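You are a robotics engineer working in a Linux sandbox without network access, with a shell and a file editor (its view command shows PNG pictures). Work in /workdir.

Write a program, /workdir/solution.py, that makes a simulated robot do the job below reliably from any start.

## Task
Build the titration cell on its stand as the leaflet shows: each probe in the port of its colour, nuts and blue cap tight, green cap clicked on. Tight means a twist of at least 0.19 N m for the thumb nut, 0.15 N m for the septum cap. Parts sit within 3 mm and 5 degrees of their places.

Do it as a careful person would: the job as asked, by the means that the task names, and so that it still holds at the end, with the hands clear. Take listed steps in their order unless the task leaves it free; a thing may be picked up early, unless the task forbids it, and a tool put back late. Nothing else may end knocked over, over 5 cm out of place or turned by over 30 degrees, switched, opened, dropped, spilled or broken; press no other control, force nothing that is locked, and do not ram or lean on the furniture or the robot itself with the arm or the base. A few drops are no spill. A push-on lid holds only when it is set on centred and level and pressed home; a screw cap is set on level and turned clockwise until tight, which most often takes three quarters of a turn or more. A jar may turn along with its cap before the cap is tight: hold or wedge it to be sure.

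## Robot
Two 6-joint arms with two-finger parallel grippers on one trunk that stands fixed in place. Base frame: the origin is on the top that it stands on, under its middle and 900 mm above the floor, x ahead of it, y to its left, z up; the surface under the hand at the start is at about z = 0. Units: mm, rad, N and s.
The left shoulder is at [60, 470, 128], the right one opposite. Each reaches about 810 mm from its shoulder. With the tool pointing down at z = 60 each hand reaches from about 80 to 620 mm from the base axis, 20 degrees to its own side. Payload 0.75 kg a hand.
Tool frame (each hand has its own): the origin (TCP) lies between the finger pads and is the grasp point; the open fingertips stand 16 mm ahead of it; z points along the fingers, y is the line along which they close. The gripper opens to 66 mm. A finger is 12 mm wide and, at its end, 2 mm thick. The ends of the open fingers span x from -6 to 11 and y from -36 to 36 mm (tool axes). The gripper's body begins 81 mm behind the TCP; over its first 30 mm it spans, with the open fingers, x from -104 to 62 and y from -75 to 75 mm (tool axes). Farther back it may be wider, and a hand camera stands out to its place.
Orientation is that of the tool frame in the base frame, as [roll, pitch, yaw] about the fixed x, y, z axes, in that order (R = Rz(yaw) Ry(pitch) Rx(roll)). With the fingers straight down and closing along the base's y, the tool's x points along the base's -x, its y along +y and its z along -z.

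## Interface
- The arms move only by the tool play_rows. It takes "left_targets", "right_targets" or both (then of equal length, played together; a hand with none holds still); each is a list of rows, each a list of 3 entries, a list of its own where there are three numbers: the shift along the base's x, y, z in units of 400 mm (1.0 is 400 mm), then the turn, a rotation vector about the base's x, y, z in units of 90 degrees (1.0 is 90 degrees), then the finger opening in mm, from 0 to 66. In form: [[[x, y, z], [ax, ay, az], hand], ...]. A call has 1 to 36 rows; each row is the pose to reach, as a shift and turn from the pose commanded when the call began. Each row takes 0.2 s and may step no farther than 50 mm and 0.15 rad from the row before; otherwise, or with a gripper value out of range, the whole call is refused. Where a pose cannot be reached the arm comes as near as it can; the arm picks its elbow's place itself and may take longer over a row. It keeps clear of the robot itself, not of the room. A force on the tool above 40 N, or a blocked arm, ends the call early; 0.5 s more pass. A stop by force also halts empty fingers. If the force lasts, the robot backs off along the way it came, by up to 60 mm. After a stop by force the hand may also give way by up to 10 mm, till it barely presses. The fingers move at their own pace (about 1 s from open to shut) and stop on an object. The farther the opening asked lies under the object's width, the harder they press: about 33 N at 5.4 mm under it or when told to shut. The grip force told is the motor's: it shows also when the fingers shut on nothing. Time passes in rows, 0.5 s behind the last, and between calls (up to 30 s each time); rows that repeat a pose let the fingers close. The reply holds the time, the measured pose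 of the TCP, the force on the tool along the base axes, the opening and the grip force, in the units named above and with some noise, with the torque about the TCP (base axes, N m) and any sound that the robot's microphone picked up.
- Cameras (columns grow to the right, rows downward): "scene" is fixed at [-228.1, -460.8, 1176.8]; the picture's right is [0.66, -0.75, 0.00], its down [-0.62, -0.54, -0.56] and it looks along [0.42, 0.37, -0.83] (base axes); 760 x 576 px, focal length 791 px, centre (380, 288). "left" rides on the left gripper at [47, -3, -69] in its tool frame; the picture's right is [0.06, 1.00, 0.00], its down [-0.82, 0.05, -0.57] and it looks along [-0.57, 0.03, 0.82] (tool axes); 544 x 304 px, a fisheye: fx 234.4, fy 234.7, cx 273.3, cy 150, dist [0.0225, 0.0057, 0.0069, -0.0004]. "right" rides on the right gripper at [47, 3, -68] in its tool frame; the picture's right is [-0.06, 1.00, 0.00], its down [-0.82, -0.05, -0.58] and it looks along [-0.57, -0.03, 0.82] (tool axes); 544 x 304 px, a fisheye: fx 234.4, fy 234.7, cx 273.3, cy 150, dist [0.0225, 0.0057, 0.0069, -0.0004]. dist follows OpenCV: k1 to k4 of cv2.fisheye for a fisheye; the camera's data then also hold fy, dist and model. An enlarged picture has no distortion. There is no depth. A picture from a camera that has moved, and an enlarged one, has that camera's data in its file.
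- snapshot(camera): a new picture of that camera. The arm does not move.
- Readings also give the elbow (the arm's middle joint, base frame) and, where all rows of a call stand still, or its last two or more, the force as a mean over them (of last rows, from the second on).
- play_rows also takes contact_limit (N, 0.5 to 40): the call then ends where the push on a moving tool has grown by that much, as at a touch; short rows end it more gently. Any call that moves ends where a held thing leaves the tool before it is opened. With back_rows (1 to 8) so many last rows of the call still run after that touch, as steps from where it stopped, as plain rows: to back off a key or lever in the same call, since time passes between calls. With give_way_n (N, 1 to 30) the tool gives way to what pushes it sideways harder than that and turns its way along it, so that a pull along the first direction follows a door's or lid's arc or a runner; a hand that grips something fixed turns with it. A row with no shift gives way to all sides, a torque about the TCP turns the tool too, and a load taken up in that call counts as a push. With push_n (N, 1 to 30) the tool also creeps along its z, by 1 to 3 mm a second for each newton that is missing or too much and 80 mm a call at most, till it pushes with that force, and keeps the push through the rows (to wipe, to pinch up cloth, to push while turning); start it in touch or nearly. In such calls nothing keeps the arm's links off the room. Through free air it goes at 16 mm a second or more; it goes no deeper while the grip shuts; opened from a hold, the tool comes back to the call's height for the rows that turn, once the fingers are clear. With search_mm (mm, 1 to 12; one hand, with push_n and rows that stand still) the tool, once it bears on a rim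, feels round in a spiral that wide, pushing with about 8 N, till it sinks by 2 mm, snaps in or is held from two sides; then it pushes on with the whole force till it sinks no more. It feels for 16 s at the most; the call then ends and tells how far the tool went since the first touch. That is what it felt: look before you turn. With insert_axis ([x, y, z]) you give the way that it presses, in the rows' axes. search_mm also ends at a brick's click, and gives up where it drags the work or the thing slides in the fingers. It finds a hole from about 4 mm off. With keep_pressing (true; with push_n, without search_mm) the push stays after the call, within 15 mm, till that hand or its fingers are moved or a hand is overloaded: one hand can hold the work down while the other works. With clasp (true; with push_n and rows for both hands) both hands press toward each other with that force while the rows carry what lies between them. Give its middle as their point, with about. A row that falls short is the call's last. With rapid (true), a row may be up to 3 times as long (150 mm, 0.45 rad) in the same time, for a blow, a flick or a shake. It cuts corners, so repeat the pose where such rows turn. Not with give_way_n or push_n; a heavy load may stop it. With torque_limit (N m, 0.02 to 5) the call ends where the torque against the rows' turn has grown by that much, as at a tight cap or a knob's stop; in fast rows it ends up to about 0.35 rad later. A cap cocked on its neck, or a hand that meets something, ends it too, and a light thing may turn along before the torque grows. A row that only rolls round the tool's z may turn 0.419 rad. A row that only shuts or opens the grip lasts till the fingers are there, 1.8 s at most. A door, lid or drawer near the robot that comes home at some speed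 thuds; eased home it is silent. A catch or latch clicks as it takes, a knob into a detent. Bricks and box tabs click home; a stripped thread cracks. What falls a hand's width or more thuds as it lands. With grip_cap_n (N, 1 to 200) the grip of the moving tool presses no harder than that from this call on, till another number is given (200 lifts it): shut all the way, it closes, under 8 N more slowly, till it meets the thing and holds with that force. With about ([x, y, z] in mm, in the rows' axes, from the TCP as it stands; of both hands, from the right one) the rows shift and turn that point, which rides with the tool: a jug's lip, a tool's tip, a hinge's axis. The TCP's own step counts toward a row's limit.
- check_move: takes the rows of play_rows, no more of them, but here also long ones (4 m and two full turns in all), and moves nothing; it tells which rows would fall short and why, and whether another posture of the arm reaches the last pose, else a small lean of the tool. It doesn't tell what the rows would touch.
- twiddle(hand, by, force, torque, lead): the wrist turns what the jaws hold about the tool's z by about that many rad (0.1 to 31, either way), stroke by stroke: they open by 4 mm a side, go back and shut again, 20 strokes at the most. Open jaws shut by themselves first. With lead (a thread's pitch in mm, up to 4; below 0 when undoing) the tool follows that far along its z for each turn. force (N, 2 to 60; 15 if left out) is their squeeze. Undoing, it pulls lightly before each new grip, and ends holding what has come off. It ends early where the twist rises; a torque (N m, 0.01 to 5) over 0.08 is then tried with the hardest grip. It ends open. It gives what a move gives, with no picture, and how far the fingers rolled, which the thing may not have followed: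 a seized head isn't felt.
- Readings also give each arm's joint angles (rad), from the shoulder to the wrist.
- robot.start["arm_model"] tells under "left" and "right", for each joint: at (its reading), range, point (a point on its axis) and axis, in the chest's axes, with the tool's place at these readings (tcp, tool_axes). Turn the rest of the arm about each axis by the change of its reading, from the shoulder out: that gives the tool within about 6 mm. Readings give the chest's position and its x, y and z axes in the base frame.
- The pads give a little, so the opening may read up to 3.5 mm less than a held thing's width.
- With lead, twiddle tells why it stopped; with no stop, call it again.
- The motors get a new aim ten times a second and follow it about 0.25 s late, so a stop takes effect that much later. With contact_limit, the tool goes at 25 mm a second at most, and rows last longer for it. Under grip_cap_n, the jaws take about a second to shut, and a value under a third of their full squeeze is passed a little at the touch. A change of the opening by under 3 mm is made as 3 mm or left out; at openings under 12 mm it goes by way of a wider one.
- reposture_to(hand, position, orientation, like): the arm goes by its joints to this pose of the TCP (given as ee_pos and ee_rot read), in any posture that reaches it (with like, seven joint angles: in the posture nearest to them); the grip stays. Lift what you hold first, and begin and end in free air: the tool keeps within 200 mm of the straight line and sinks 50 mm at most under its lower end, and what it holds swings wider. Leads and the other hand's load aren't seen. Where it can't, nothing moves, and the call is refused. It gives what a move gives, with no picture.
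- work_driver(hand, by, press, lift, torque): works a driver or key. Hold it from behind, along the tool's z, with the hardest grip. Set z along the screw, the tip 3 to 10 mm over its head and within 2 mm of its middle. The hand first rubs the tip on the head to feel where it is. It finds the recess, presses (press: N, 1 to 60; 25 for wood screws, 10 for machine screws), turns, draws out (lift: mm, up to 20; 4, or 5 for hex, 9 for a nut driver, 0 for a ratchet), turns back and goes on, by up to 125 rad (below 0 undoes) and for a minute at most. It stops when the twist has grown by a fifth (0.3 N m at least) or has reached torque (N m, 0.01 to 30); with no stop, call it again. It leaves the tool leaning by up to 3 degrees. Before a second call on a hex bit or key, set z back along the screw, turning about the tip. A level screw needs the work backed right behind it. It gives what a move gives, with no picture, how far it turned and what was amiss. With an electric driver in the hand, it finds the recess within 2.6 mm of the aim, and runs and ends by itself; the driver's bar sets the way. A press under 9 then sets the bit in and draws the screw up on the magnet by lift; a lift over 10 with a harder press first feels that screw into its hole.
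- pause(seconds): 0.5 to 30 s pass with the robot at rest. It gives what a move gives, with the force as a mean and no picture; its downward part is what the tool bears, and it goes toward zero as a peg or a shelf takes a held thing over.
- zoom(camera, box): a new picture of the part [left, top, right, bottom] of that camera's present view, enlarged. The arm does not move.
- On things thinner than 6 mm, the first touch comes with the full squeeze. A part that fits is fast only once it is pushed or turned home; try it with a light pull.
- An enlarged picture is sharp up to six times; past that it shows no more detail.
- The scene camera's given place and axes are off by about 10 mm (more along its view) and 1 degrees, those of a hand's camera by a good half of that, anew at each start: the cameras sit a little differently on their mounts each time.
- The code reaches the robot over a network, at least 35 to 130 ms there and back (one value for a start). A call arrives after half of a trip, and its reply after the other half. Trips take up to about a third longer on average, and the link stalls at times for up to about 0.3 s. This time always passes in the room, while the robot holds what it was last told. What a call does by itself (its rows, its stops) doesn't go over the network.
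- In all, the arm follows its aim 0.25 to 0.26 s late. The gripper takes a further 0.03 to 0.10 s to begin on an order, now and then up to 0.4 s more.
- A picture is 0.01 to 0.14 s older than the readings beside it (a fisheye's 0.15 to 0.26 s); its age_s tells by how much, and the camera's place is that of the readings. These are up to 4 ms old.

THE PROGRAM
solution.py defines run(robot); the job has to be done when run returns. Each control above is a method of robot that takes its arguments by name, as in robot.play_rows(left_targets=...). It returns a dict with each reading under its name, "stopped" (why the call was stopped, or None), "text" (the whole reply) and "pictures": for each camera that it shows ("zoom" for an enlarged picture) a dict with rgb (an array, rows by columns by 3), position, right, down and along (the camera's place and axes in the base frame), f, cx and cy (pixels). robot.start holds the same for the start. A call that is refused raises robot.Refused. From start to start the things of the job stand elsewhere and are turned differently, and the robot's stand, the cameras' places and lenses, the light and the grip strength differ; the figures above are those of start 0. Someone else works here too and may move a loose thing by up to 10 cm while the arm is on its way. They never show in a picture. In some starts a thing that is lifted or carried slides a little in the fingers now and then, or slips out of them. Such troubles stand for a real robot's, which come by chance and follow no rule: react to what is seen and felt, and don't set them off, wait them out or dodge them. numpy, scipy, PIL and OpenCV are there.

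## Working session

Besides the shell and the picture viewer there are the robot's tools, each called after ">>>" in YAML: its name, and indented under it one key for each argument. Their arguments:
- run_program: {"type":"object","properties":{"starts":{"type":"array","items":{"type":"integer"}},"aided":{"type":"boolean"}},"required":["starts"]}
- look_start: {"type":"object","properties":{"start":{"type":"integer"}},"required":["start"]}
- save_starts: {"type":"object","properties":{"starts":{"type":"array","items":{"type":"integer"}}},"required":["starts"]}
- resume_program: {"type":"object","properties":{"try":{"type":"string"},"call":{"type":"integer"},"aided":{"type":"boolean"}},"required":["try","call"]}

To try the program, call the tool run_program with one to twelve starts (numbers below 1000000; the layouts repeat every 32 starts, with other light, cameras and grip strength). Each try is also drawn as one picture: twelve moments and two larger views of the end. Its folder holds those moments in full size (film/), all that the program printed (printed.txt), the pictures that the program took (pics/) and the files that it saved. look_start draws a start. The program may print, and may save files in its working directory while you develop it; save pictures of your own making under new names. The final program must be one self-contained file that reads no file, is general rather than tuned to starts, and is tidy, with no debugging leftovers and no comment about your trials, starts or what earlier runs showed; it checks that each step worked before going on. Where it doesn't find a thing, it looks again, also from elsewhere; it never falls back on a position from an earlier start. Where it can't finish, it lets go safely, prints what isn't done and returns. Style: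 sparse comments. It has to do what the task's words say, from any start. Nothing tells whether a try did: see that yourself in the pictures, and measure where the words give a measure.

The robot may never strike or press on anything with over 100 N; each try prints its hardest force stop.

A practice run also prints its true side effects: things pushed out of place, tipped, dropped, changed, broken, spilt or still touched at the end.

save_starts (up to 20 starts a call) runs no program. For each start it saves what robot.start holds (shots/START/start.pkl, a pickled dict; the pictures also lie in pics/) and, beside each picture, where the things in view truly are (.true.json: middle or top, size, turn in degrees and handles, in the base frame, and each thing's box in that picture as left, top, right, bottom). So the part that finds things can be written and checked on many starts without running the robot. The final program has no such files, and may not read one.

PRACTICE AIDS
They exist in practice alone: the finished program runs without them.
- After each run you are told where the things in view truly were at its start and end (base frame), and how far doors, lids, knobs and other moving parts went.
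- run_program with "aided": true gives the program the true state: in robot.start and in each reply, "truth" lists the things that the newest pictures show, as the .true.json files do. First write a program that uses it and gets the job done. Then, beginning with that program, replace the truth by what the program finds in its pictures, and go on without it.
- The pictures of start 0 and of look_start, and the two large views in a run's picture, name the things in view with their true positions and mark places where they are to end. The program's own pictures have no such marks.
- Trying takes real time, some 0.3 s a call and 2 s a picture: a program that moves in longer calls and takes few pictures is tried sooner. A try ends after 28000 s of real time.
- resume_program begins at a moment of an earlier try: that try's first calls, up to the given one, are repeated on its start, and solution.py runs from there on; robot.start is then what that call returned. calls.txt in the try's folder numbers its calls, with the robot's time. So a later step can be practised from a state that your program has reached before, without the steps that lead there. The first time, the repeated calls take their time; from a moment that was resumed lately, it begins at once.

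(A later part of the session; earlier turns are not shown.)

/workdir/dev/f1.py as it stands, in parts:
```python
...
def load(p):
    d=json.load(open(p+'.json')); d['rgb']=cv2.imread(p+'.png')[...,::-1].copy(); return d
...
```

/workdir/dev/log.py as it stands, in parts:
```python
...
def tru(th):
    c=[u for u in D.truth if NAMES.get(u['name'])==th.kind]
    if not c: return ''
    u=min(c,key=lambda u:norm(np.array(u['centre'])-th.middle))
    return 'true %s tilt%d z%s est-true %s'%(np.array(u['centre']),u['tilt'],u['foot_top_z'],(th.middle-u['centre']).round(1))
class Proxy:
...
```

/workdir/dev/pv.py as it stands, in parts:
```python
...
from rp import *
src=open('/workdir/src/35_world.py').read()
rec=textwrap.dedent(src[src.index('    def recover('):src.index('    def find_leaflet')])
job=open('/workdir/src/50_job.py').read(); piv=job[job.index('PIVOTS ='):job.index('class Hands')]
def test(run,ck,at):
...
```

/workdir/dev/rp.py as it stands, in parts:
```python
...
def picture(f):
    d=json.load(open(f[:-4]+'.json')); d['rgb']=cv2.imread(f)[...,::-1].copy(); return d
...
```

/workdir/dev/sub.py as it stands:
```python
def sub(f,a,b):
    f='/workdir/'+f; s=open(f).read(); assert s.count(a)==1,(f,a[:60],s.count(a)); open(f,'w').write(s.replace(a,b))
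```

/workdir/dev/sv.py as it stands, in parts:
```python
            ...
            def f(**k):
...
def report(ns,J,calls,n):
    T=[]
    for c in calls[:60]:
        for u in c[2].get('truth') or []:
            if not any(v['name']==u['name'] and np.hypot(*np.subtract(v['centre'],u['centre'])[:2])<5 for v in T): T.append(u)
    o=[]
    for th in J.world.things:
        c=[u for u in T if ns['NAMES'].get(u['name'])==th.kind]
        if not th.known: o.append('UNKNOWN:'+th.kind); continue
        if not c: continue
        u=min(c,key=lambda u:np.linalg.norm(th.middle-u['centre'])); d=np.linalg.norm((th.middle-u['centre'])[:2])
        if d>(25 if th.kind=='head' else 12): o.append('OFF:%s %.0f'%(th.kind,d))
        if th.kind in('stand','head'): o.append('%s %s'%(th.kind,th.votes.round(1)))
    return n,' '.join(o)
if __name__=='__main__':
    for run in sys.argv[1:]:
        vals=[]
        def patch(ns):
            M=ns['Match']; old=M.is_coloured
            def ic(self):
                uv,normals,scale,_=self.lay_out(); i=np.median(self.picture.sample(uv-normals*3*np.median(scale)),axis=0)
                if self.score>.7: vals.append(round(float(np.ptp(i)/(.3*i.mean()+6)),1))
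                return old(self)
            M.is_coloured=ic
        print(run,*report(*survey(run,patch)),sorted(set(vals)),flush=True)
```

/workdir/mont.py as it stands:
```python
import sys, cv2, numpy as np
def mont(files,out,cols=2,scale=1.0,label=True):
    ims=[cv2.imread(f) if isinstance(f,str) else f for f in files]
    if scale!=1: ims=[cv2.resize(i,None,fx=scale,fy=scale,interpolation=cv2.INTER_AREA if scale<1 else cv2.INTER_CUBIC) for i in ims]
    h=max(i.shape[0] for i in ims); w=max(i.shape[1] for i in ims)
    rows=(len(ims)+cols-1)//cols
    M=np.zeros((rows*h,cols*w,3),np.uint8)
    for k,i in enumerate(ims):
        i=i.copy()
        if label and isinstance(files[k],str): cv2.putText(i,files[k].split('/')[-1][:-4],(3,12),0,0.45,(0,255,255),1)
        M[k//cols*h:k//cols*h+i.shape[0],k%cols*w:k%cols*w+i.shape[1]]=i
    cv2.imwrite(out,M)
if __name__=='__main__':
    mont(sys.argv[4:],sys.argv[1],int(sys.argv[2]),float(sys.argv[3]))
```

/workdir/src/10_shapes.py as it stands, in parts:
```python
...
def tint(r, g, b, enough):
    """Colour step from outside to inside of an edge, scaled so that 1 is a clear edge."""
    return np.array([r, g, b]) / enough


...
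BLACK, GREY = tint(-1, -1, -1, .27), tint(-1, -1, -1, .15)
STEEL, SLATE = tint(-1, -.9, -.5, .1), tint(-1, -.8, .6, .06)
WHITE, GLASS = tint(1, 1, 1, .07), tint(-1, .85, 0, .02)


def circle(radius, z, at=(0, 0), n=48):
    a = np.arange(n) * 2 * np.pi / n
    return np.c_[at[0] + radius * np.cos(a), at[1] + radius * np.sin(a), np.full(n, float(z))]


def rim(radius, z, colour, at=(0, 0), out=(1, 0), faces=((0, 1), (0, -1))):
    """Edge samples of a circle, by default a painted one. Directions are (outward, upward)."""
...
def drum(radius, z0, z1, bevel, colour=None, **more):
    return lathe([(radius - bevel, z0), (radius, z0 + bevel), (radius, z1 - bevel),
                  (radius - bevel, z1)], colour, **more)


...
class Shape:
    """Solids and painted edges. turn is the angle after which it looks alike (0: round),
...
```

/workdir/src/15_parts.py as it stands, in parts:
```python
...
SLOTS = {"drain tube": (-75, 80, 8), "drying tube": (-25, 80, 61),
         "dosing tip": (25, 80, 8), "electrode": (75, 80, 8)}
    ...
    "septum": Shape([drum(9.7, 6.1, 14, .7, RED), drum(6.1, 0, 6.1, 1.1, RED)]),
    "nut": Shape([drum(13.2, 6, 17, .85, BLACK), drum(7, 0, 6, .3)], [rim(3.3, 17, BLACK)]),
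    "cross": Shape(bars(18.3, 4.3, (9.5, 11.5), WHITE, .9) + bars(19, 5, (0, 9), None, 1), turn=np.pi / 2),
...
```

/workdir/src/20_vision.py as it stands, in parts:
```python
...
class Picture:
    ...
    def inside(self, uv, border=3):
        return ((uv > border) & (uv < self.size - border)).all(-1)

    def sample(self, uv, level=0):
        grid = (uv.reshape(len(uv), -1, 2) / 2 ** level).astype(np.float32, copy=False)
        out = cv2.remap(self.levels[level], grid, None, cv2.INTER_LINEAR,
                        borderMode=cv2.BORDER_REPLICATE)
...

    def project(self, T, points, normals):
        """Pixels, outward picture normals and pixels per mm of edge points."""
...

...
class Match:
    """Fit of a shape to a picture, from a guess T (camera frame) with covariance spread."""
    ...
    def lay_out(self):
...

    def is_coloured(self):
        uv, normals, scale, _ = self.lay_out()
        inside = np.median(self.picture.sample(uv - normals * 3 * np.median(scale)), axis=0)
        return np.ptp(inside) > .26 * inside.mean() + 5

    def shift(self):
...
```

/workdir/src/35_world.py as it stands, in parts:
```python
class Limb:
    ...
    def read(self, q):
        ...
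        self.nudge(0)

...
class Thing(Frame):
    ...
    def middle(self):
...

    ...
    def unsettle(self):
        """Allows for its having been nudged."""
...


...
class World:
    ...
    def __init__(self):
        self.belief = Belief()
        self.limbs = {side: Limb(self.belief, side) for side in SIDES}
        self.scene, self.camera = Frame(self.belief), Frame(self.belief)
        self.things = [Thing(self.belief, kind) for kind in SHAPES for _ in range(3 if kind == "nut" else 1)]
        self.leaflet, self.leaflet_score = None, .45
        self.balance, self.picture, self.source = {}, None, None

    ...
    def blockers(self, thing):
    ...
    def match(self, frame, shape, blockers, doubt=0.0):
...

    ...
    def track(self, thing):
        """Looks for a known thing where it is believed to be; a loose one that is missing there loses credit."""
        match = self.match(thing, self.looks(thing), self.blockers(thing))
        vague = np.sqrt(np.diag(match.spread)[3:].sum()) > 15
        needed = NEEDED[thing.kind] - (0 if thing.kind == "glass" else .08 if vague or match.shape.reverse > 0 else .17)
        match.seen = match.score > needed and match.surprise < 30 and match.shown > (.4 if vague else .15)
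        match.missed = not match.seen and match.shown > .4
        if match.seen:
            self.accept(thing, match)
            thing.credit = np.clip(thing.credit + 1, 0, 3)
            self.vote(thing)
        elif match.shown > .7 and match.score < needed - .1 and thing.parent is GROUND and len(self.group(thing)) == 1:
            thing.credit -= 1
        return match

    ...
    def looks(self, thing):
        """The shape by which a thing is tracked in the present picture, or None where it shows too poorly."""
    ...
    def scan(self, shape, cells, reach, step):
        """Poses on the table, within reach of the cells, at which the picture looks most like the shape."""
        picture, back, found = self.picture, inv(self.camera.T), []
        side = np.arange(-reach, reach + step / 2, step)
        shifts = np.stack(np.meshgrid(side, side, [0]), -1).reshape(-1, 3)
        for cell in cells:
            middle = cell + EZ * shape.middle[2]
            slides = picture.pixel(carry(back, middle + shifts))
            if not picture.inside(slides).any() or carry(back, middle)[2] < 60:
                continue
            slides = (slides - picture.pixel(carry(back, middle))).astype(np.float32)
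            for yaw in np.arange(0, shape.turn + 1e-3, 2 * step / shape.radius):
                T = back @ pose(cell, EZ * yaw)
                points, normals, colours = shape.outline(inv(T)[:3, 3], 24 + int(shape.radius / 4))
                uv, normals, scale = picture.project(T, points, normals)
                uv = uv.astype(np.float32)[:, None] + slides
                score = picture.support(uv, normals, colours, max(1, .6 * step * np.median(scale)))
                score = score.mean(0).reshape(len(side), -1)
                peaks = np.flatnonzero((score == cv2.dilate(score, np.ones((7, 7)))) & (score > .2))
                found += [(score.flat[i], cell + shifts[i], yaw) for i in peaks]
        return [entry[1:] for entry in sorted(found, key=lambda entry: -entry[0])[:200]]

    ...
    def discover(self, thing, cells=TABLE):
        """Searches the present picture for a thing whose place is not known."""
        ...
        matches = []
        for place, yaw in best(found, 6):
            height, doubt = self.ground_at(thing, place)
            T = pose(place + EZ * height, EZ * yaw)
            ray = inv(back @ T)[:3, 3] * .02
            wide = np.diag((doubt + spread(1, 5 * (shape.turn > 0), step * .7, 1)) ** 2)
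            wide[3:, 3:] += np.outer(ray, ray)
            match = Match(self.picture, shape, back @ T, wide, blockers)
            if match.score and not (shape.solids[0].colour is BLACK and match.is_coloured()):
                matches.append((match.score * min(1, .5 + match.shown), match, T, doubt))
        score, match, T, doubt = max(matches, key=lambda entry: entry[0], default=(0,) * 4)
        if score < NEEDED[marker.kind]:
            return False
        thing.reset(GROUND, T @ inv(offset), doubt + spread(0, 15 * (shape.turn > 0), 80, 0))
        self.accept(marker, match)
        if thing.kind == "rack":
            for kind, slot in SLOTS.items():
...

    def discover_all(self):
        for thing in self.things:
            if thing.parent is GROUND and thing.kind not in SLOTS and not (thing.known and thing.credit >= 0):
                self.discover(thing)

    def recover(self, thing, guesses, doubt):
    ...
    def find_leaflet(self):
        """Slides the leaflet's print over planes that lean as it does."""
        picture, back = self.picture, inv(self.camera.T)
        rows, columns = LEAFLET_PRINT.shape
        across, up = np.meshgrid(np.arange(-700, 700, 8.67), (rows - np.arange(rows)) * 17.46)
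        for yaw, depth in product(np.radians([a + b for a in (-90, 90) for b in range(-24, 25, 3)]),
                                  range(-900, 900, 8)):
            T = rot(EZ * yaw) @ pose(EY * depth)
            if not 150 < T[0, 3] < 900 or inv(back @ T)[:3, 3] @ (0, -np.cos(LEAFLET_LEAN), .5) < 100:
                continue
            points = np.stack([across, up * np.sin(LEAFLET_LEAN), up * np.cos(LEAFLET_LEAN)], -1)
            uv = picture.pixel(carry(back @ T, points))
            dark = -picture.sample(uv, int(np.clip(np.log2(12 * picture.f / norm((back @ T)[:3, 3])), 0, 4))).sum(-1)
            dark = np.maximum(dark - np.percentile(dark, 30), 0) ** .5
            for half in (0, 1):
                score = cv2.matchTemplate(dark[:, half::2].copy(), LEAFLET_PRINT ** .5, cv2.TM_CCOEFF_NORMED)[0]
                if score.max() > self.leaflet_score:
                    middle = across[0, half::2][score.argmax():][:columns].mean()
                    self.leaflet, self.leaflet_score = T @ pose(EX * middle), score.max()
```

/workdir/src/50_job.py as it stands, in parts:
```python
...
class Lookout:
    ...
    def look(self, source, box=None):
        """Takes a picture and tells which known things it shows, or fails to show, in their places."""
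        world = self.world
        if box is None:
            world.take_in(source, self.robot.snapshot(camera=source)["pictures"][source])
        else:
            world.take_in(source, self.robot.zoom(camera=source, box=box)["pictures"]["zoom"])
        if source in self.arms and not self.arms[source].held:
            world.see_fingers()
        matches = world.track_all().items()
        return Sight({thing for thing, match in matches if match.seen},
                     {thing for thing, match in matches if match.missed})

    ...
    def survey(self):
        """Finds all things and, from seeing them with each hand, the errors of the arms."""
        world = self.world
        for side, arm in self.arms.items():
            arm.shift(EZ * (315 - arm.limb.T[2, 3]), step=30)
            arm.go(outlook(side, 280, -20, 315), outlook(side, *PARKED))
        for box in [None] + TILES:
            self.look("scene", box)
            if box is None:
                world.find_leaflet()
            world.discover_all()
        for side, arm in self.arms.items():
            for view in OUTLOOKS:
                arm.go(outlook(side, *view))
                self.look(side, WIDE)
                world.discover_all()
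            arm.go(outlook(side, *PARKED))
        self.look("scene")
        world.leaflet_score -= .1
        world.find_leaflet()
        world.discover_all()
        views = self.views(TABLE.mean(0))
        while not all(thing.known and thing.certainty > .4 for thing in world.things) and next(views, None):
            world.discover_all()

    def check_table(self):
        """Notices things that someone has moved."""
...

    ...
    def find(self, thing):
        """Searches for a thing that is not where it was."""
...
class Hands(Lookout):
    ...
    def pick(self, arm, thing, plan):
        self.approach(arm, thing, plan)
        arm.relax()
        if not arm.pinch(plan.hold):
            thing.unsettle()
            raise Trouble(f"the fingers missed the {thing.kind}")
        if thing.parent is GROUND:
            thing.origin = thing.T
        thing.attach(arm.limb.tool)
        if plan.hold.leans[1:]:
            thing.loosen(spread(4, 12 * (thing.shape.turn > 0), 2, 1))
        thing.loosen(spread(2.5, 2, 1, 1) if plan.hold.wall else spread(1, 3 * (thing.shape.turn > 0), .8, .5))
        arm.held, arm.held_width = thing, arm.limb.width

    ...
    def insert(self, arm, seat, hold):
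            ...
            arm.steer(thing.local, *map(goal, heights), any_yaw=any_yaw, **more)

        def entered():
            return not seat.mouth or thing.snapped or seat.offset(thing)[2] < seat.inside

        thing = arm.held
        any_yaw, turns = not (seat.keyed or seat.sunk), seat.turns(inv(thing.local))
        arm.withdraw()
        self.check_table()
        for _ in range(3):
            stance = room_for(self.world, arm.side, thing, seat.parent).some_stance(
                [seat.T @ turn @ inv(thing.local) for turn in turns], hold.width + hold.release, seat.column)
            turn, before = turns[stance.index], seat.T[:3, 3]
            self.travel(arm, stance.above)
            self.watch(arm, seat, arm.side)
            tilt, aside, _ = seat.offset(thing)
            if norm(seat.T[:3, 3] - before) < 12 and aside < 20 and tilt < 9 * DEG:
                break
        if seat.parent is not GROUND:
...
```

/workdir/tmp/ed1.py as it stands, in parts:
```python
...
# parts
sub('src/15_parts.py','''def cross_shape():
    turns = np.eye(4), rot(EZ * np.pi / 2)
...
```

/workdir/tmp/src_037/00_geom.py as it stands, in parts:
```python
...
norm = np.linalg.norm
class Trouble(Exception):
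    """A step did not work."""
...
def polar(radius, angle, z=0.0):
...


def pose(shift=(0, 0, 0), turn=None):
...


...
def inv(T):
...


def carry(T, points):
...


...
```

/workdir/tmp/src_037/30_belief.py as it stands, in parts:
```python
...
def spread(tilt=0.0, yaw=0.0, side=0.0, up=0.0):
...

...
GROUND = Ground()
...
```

```bash
cd /workdir/dev; cat > nm2.py <<'E'
from lib import *
from rp import picture
data=[d for d in pickle.load(open('nm1.pkl','rb')) if d['score']<.8 and d['score']>.28]
N=lambda c,r=-1:Shape([drum(13.2,6,17,.85,c),drum(7,0,6,.3)],[rim(3.3,17,BLACK)],reverse=r)
V={'old':N(BLACK),'a':N(tint(-1,-1,-1,.18)),'b':N(tint(-.4,-1,-1.6,.2)),'c':N(tint(0,-1,-2,.2)),'d':N(tint(-.4,-1,-1.6,.15)),'e':N(tint(.5,-1,-2.5,.18))}
S=[];F=[]
for d in data:
    p=picture(d['file']); P=Picture(p,d['balance'])
    S.append([Match(P,s,d['T'],np.diag(spread(.5,0,2,1)**2),[]).score for s in V.values()])
    for a in range(4): F.append([Match(P,s,d['T']@pose(polar(35,a*1.57)),np.diag(spread(.5,0,3,1)**2),[]).score for s in V.values()])
S=np.array(S);F=np.array(F); print(list(V)); print(np.percentile(S,[5,10,25,50,75],axis=0)); print(np.percentile(F,[50,90,97,100],axis=0))
E
python nm2.py
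```

```text
['old', 'a', 'b', 'c', 'd', 'e']
[[0.34 0.4  0.38 0.39 0.4  0.44]
 [0.42 0.45 0.49 0.49 0.47 0.49]
 [0.54 0.61 0.61 0.62 0.64 0.64]
 [0.7  0.72 0.72 0.72 0.72 0.73]
 [0.75 0.76 0.77 0.77 0.77 0.78]]
[[0.11 0.16 0.15 0.15 0.19 0.17]
 [0.28 0.32 0.3  0.3  0.34 0.32]
 [0.36 0.4  0.39 0.39 0.44 0.41]
 [0.53 0.48 0.47 0.47 0.48 0.48]]
```

```bash
cd /workdir/dev; python - <<'E'
from sub import sub
sub('src/10_shapes.py','''WHITE, GLASS = tint(1, 1, 1, .07), tint(-1, .85, 0, .02)''','''WHITE, GLASS = tint(1, 1, 1, .07), tint(-1, .85, 0, .02)
SOOT = tint(-.4, -1, -1.6, .2)''')
sub('src/15_parts.py','''drum(13.2, 6, 17, .85, BLACK)''','''drum(13.2, 6, 17, .85, SOOT)''')
sub('src/35_world.py','''not (shape.solids[0].colour is BLACK and match.is_coloured())''','''not (thing.kind in ("nut", "centring ring") and match.is_coloured())''')
sub('src/35_world.py','''        self.leaflet, self.leaflet_score = None, .45
''','''        self.leaflet, self.leaflet_score = None, 0.0
''')
sub('src/35_world.py','''    def discover_all(self):
        for thing in self.things:
            if thing.parent is GROUND and thing.kind not in SLOTS and not (thing.known and thing.credit >= 0):
                self.discover(thing)
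''','''    def discover_all(self, credit=0):
        """Searches for the leaflet, and for the things that are unknown or have less than that credit."""
        self.find_leaflet()
        for thing in self.things:
            if thing.parent is GROUND and thing.kind not in SLOTS and not (thing.known and thing.credit >= credit):
                self.discover(thing)

    def is_surveyed(self):
        return self.leaflet is not None and all(t.known and t.credit > 1 and t.certainty > .4 for t in self.things)
''')
sub('src/35_world.py','''        """Slides the leaflet's print over planes that lean as it does."""
        picture, back = self.picture, inv(self.camera.T)
''','''        """Slides the leaflet's print over planes that lean as it does. Later pictures count for more."""
        picture, back = self.picture, inv(self.camera.T)
        self.leaflet_score = max(self.leaflet_score - .01, .53)
''')
sub('src/35_world.py','''            if not picture.inside(slides).any() or carry(back, middle)[2] < 60:
''','''            if not (picture.inside(slides).any() and 60 < carry(back, middle)[2] < picture.f * shape.radius / 6):
''')
sub('src/50_job.py','''            if box is None:
                world.find_leaflet()
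''','')
sub('src/50_job.py','''        world.leaflet_score -= .1
        world.find_leaflet()
''','')
sub('src/50_job.py','''        while not all(thing.known and thing.certainty > .4 for thing in world.things) and next(views, None):
            world.discover_all()
''','''        while not world.is_surveyed() and next(views, None):
            world.discover_all(credit=2)
''')
sub('src/50_job.py','''                    thing.unsettle()
                    self.check_table()
                    raise Trouble(f"no arm''','''                    self.check_table()
                    self.find(thing)
                    raise Trouble(f"no arm''')
s=open('sv.py').read()
s=s.replace("        if not c: continue\n","        if th.credit<2: o.append('credit%d:%s'%(th.credit,th.kind))\n        if not c: continue\n")
s=s.replace("        if th.kind in('stand','head'): o.append('%s %s'%(th.kind,th.votes.round(1)))\n","        if th.certainty<.5: o.append('%s %s'%(th.kind,th.votes.round(1)))\n    L=J.world.leaflet; o.append('leaflet %s'%(None if L is None else np.r_[L[:2,3],ns['yaw_of'](L)*57.3,J.world.leaflet_score*100].round()))\n")
s=s[:s.index("if __name__")]+'''if __name__=='__main__':
    for run in sys.argv[1:]:
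        false=[]
        def patch(ns):
            W=ns['World']; old=W.discover
            def d(self,th,*a):
                r=old(self,th,*a)
                if r: false.append((ns['D'].n,th.kind,th.middle))
                return r
            W.discover=d
        ns,J,calls,n=survey(run,patch)
        bad=['%d:%s'%(k,kind) for k,kind,m in false if min(np.linalg.norm(t.middle-m) for t in J.world.things if t.kind==kind)>60]
        print(run,*report(ns,J,calls,n),'false',bad,'last',max(f[0] for f in false),flush=True)
'''
open('sv.py','w').write(s)
E
(timeout 1500 python sv.py $(ls ../runs | grep -E '037_|032_') 033_start1 033_start10 033_start12 > ../tmp/s2a.txt 2>&1 &  timeout 1500 python sv.py $(ls ../runs | grep 036_) 033_start13 033_start18 033_start36 033_start5 033_start6 033_start7 033_start9 > ../tmp/s2b.txt 2>&1; wait); cat ../tmp/s2a.txt ../tmp/s2b.txt
```

```text
Still running in the background as job /tmp/bash_jobs.1000/e541568078b9 (pid 13393).
```

```bash
cat /tmp/bash_jobs.1000/e541568078b9/stdout /tmp/bash_jobs.1000/e541568078b9/stderr
```

```text
032_start0 39 leaflet [572. 128. -90.  84.] false [] last 26
032_start14 40 leaflet [547. 282. -93.  81.] false [] last 7
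032_start15 40 leaflet [ 276. -119.   90.   76.] false [] last 7
032_start17 39 leaflet [308. -84.  90.  79.] false [] last 8
032_start3 40 leaflet [283. -55.  96.  80.] false [] last 8
032_start4 40 leaflet [ 308. -136.   90.   85.] false [] last 8
037_start64 39 leaflet [572. 133. -93.  80.] false [] last 6
037_start65 42 credit-1:glass leaflet [570.  45. -87.  70.] false [] last 23
037_start67 40 leaflet [282. -46.  96.  77.] false [] last 10
037_start68 40 leaflet [ 316. -136.   90.   75.] false [] last 19
037_start70 39 leaflet [587. 189. -96.  85.] false [] last 12
037_start71 38 leaflet [566. -31. -99.  87.] false ['5:cross'] last 25
037_start73 40 leaflet [571. 153. -99.  81.] false [] last 9
037_start76 39 leaflet [562.  53. -87.  58.] false [] last 34
037_start77 40 leaflet [532. 214. -90.  86.] false [] last 33
037_start79 40 leaflet [ 276. -119.   90.   77.] false [] last 7
037_start81 39 leaflet [308. -84.  90.  85.] false [] last 6
037_start82 40 leaflet [512.  85. -87.  78.] false [] last 21
033_start1 40 OFF:seal ring 15 OFF:centring ring 14 OFF:septum 13 OFF:nut 13 leaflet [569.  58. -84.  88.] false [] last 13
033_start10 41 credit1:glass leaflet [588. -58. -81.  84.] false [] last 33
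033_start12 40 leaflet [570.  54. -87.  84.] false [] last 35
036_start11 40 leaflet [500. 258. -90.  87.] false [] last 23
036_start16 40 leaflet [558.  91. -84.  67.] false ['7:nut'] last 35
036_start19 41 credit1:blue cap credit1:nut OFF:nut 265 leaflet [ 548. -158.  -90.   84.] false [] last 11
036_start2 38 leaflet [578. 143. -99.  88.] false [] last 9
036_start35 40 leaflet [283. -55.  96.  84.] false [] last 8
036_start37 40 OFF:nut 448 OFF:cross 391 leaflet [585. 142. -99.  88.] false [] last 23
036_start42 38 leaflet [588. -58. -81.  84.] false [] last 15
036_start46 40 leaflet [555. 281. -93.  84.] false [] last 23
036_start47 40 leaflet [ 268. -119.   90.   87.] false [] last 7
036_start49 40 leaflet [300. -93.  90.  85.] false [] last 9
036_start50 40 leaflet [512.  85. -87.  79.] false [] last 19
036_start8 39 leaflet [595. 202. -99.  83.] false [] last 12
033_start13 40 leaflet [532. 214. -90.  75.] false [] last 23
033_start18 40 leaflet [508.  84. -90.  53.] false [] last 19
033_start36 40 leaflet [ 308. -136.   90.   82.] false [] last 8
033_start5 39 leaflet [578. 143. -99.  76.] false [] last 22
033_start6 39 leaflet [587. 189. -96.  53.] false [] last 20
033_start7 41 credit0:glass leaflet [573. -40. -99.  77.] false [] last 33
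033_start9 40 leaflet [567. 147. -96.  85.] false [] last 13
```

```bash
cd /workdir/dev; cat > s3.py <<'E'
from sv import *
run=sys.argv[1]; kinds=sys.argv[2].split(',')
ims=[]
def patch(ns):
    W=ns['World']; old=W.discover; tr=W.track; W.find_leaflet_=W.find_leaflet
    def show(self,th,tag):
        m=self.match(th,self.looks(th) or th.shape,self.blockers(th))
        if m.count>=12 and hasattr(m,'fits'):
            uv=m.picture.project(m.T,m.points,m.normals)[0]; c=(uv.min(0)+uv.max(0))/2; h=np.ptp(uv,axis=0).max()*1.5+10; k=100/h; o=c-h
            img=cv2.warpAffine(np.ascontiguousarray(ns['D'].rgb[...,::-1]),np.array([[k,0,-k*o[0]],[0,k,-k*o[1]]]),(200,200),flags=cv2.INTER_CUBIC)
            for u,f in zip((uv-o)*k,m.fits): cv2.circle(img,tuple(int(x) for x in np.round(u*16)),6,(0,255,0) if f>.5 else (255,0,255),-1,cv2.LINE_AA,4)
            cv2.putText(img,'%d %s %s %.2f'%(ns['D'].n,tag,th.middle[:2].round().astype(int),m.score),(2,12),0,.38,(0,0,255),1); ims.append(img)
    def d(self,th,*a):
        r=old(self,th,*a)
        if r and th.kind in kinds: print(ns['D'].n,'found',th.kind,th.middle.round(),ns['tru'](th)); show(self,th,'F')
        return r
    def t(self,th):
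        m=tr(self,th)
        if th.kind in kinds and m.count>=12 and 'est-true' in ns['tru'](th) and abs(np.array(ns['tru'](th).split('est-true')[1].strip(' []').split(),float)).max()>40:
            print(ns['D'].n,'track',th.kind,th.middle.round(),round(float(m.score),2),round(float(m.shown),2),m.seen,th.credit); show(self,th,'T')
        return m
    W.discover=d; W.track=t
print(report(*survey(run,patch)))
while len(ims)%8: ims.append(ims[0]*0)
cv2.imwrite('/workdir/tmp/%s.png'%sys.argv[3],np.vstack([np.hstack(ims[i:i+8]) for i in range(0,len(ims),8)]))
E
python s3.py 036_start37 nut,cross m > ../tmp/a.txt & python s3.py 036_start19 nut m2 > ../tmp/b.txt; wait; cat ../tmp/a.txt ../tmp/b.txt; cd ..; python - <<'E'
import cv2,numpy as np
cv2.imwrite('/workdir/tmp/m.png',np.vstack([cv2.imread('/workdir/tmp/m.png'),cv2.imread('/workdir/tmp/m2.png')]))
E
```

```text
7 found nut [ 603. -108.    8.] true [ 601. -118.    9.] tilt0 z[0.0, 17.0] est-true [ 1.5 10.1 -0.5]
7 found nut [ 380. -190.   11.] true [ 377. -198.   13.] tilt0 z[4.0, 21.0] est-true [ 2.8  7.9 -2.3]
7 found cross [447.  -8.   8.] 
11 track cross [450.  -7.   8.] 0.53 0.43 False 1
13 found nut [644. 344.   8.] true [463. -63.   9.] tilt0 z[0.0, 17.0] est-true [180.8 407.5  -0.5]
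15 track nut [638. 345.   9.] 0.7 0.3 True 2
17 track nut [646. 354.   9.] 0.76 0.22 True 3
19 track cross [451. -20.   9.] 0.37 0.29 False 1
40 track cross [447. -22.   9.] 0.64 0.62 True 2
(40, 'OFF:nut 448 OFF:cross 391 leaflet [585. 142. -99.  88.]')
5 found nut [ 105. -182.    8.] true [ 107. -166.    9.] tilt0 z[0.0, 17.0] est-true [ -2.4 -16.2  -0.5]
5 found nut [ 568. -441.    8.] true [ 566. -423.    9.] tilt0 z[0.0, 17.0] est-true [  1.9 -18.1  -0.5]
5 found nut [ 250. -399.    9.] true [ 107. -166.    9.] tilt0 z[0.0, 17.0] est-true [ 143.4 -233.     0. ]
6 track nut [ 250. -396.   11.] 0.52 1.0 False 1
7 track nut [ 251. -394.   12.] 0.52 1.0 False 1
8 track nut [ 251. -394.   12.] 0.34 0.37 False 1
19 track nut [ 246. -388.   13.] 0.57 1.0 True 2
25 track nut [ 248. -388.   12.] 0.11 1.0 False 1
29 track nut [ 254. -388.   12.] 0.15 1.0 False 0
38 track nut [ 254. -387.   12.] 0.57 1.0 True 1
(41, 'credit1:blue cap credit1:nut OFF:nut 265 leaflet [ 548. -158.  -90.   84.]')
```

View /workdir/tmp/m.png

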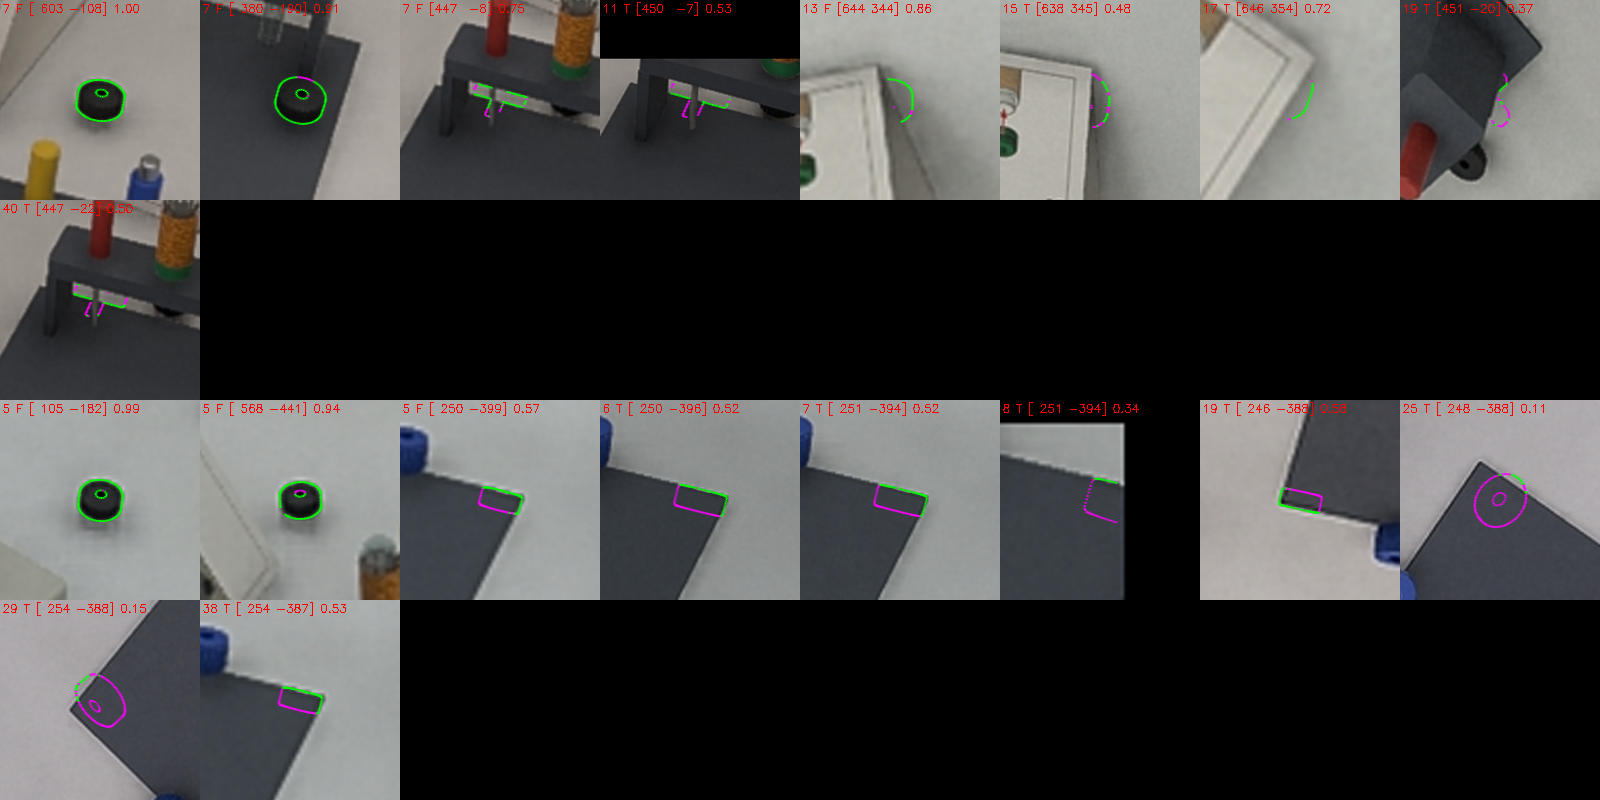

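```bash
cd /workdir/dev; python - <<'E'
from sub import sub
sub('src/20_vision.py','''    def is_coloured(self):''','''    def is_black(self):''')
sub('src/20_vision.py','''        return np.ptp(inside) > .26 * inside.mean() + 5
''','''        return np.ptp(inside) < .26 * inside.mean() + 5 and inside.mean() < 90
''')
sub('src/35_world.py','''            if match.score and not (thing.kind in ("nut", "centring ring") and match.is_coloured()):
                matches.append((match.score * min(1, .5 + match.shown), match, T, doubt))
''','''            if match.score and match.surprise < 40 and (thing.kind not in ("nut", "centring ring") or match.is_black()):
                matches.append((match.score * min(1, match.shown + (.5 if blob else .3)), match, T, doubt))
''')
sub('src/35_world.py','''            thing.credit = np.clip(thing.credit + 1, 0, 3)
''','''            thing.credit = np.clip(thing.credit + (match.shown > .4), 0, 3)
''')
s=open('sv.py').read()
s=s.replace("            W.discover=d\n","""            W.discover=d
            M=ns['Match']; ob=M.is_black; ac=W.accept
            def ib(self):
                uv,normals,scale,_=self.lay_out(); self.ins=np.median(self.picture.sample(uv-normals*3*np.median(scale)),axis=0).mean(); return ob(self)
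            M.is_black=ib
            def acc(self,fr,m):
                if hasattr(m,'ins'): ins.append(int(m.ins))
                if sys._getframe(1).f_code.co_name=='discover': sur.append(int(m.surprise))
                return ac(self,fr,m)
            W.accept=acc
""").replace("false=[]","false=[];ins=[];sur=[]").replace("'false',bad,","'false',bad,'ins',max(ins),'sur',max(sur),")
s=s.replace("        def patch(ns):\n            W=ns['World']; old=W.discover","        def patch(ns):\n            W=ns['World']; fl=W.find_leaflet; W.find_leaflet=lambda s:(s.leaflet_score<.6 or s.source=='scene' and s.picture.f<800) and fl(s); old=W.discover")
open('sv.py','w').write(s)
E
(timeout 1500 python sv.py $(ls ../runs | grep -E '037_|032_') 033_start1 033_start10 033_start12 > ../tmp/s2a.txt 2>&1 &  timeout 1500 python sv.py $(ls ../runs | grep 036_) 033_start13 033_start18 033_start36 033_start5 033_start6 033_start7 033_start9 > ../tmp/s2b.txt 2>&1; wait); cat ../tmp/s2a.txt ../tmp/s2b.txt
```

```text
032_start0 39 leaflet [572. 128. -90.  84.] false [] ins 42 sur 9 last 26
032_start14 40 leaflet [547. 282. -93.  81.] false [] ins 43 sur 8 last 7
032_start15 40 leaflet [ 276. -119.   90.   76.] false [] ins 23 sur 9 last 7
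032_start17 39 leaflet [308. -84.  90.  79.] false [] ins 23 sur 5 last 8
032_start3 40 leaflet [283. -55.  96.  80.] false [] ins 37 sur 7 last 8
032_start4 40 leaflet [ 308. -136.   90.   85.] false [] ins 29 sur 5 last 8
037_start64 39 leaflet [572. 133. -93.  80.] false [] ins 29 sur 4 last 6
037_start65 42 credit-1:glass leaflet [600.  70. -84.  71.] false [] ins 33 sur 17 last 23
037_start67 40 leaflet [286. -35.  93.  76.] false [] ins 27 sur 9 last 10
037_start68 40 leaflet [ 340. -154.   90.   76.] false [] ins 36 sur 8 last 21
037_start70 39 leaflet [587. 189. -96.  85.] false [] ins 35 sur 8 last 12
037_start71 38 leaflet [566. -31. -99.  87.] false ['5:cross'] ins 34 sur 6 last 25
037_start73 40 leaflet [571. 153. -99.  81.] false [] ins 37 sur 3 last 9
037_start76 39 leaflet [562.  53. -87.  60.] false [] ins 31 sur 3 last 22
037_start77 42 credit1:septum credit1:cross leaflet [532. 214. -90.  86.] false [] ins 44 sur 4 last 40
037_start79 40 leaflet [ 276. -119.   90.   77.] false [] ins 29 sur 5 last 7
037_start81 39 leaflet [308. -84.  90.  85.] false [] ins 24 sur 5 last 6
037_start82 40 leaflet [512.  85. -87.  78.] false [] ins 41 sur 6 last 21
033_start1 40 OFF:seal ring 15 OFF:centring ring 14 OFF:septum 13 OFF:nut 13 leaflet [578.  63. -87.  88.] false [] ins 38 sur 9 last 13
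033_start10 41 credit1:glass leaflet [588. -58. -81.  84.] false [] ins 28 sur 5 last 33
033_start12 40 leaflet [570.  54. -87.  84.] false [] ins 28 sur 7 last 35
036_start11 40 leaflet [500. 258. -90.  87.] false [] ins 40 sur 25 last 23
036_start16 40 leaflet [557. 100. -84.  77.] false [] ins 48 sur 4 last 21
036_start19 41 credit1:blue cap credit1:nut OFF:nut 266 leaflet [ 548. -158.  -90.   84.] false [] ins 72 sur 16 last 17
036_start2 38 leaflet [578. 143. -99.  88.] false [] ins 35 sur 10 last 17
036_start35 42 UNKNOWN:septum leaflet [283. -55.  96.  84.] false [] ins 54 sur 14 last 7
036_start37 40 leaflet [585. 142. -99.  87.] false [] ins 54 sur 9 last 23
036_start42 38 leaflet [588. -58. -81.  84.] false [] ins 35 sur 2 last 15
036_start46 40 leaflet [604. 287. -93.  85.] false [] ins 32 sur 5 last 23
036_start47 40 leaflet [ 268. -119.   90.   87.] false [] ins 32 sur 7 last 7
036_start49 40 leaflet [300. -93.  90.  85.] false [] ins 29 sur 10 last 9
036_start50 40 leaflet [512.  85. -87.  79.] false [] ins 24 sur 16 last 19
036_start8 39 leaflet [594. 193. -99.  85.] false [] ins 40 sur 9 last 12
033_start13 40 leaflet [532. 214. -90.  75.] false [] ins 60 sur 23 last 23
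033_start18 40 leaflet [508.  84. -90.  61.] false [] ins 26 sur 7 last 19
033_start36 40 leaflet [ 308. -136.   90.   82.] false [] ins 43 sur 24 last 19
033_start5 39 leaflet [578. 143. -99.  76.] false [] ins 49 sur 4 last 22
033_start6 39 leaflet [587. 189. -96.  61.] false [] ins 30 sur 14 last 20
033_start7 41 credit0:glass leaflet [573. -40. -99.  78.] false [] ins 41 sur 19 last 33
033_start9 40 leaflet [567. 147. -96.  85.] false [] ins 39 sur 8 last 13
```

```bash
cd /workdir; ls; wc -l src/*.py; awk 'length>120' src/*.py | head; ls runs | tail -15
```

```text
dev
mont.py
pics
runs
shots
solution.py
src
start0
tmp
    96 src/00_geom.py
   152 src/10_shapes.py
    80 src/15_parts.py
   172 src/20_vision.py
   130 src/25_robot.py
    89 src/30_belief.py
   373 src/35_world.py
   206 src/40_arm.py
   562 src/45_plan.py
   553 src/50_job.py
     9 src/90_run.py
  2422 total
036_start49
036_start50
036_start8
037_start64
037_start65
037_start67
037_start68
037_start70
037_start71
037_start73
037_start76
037_start77
037_start79
037_start81
037_start82
```

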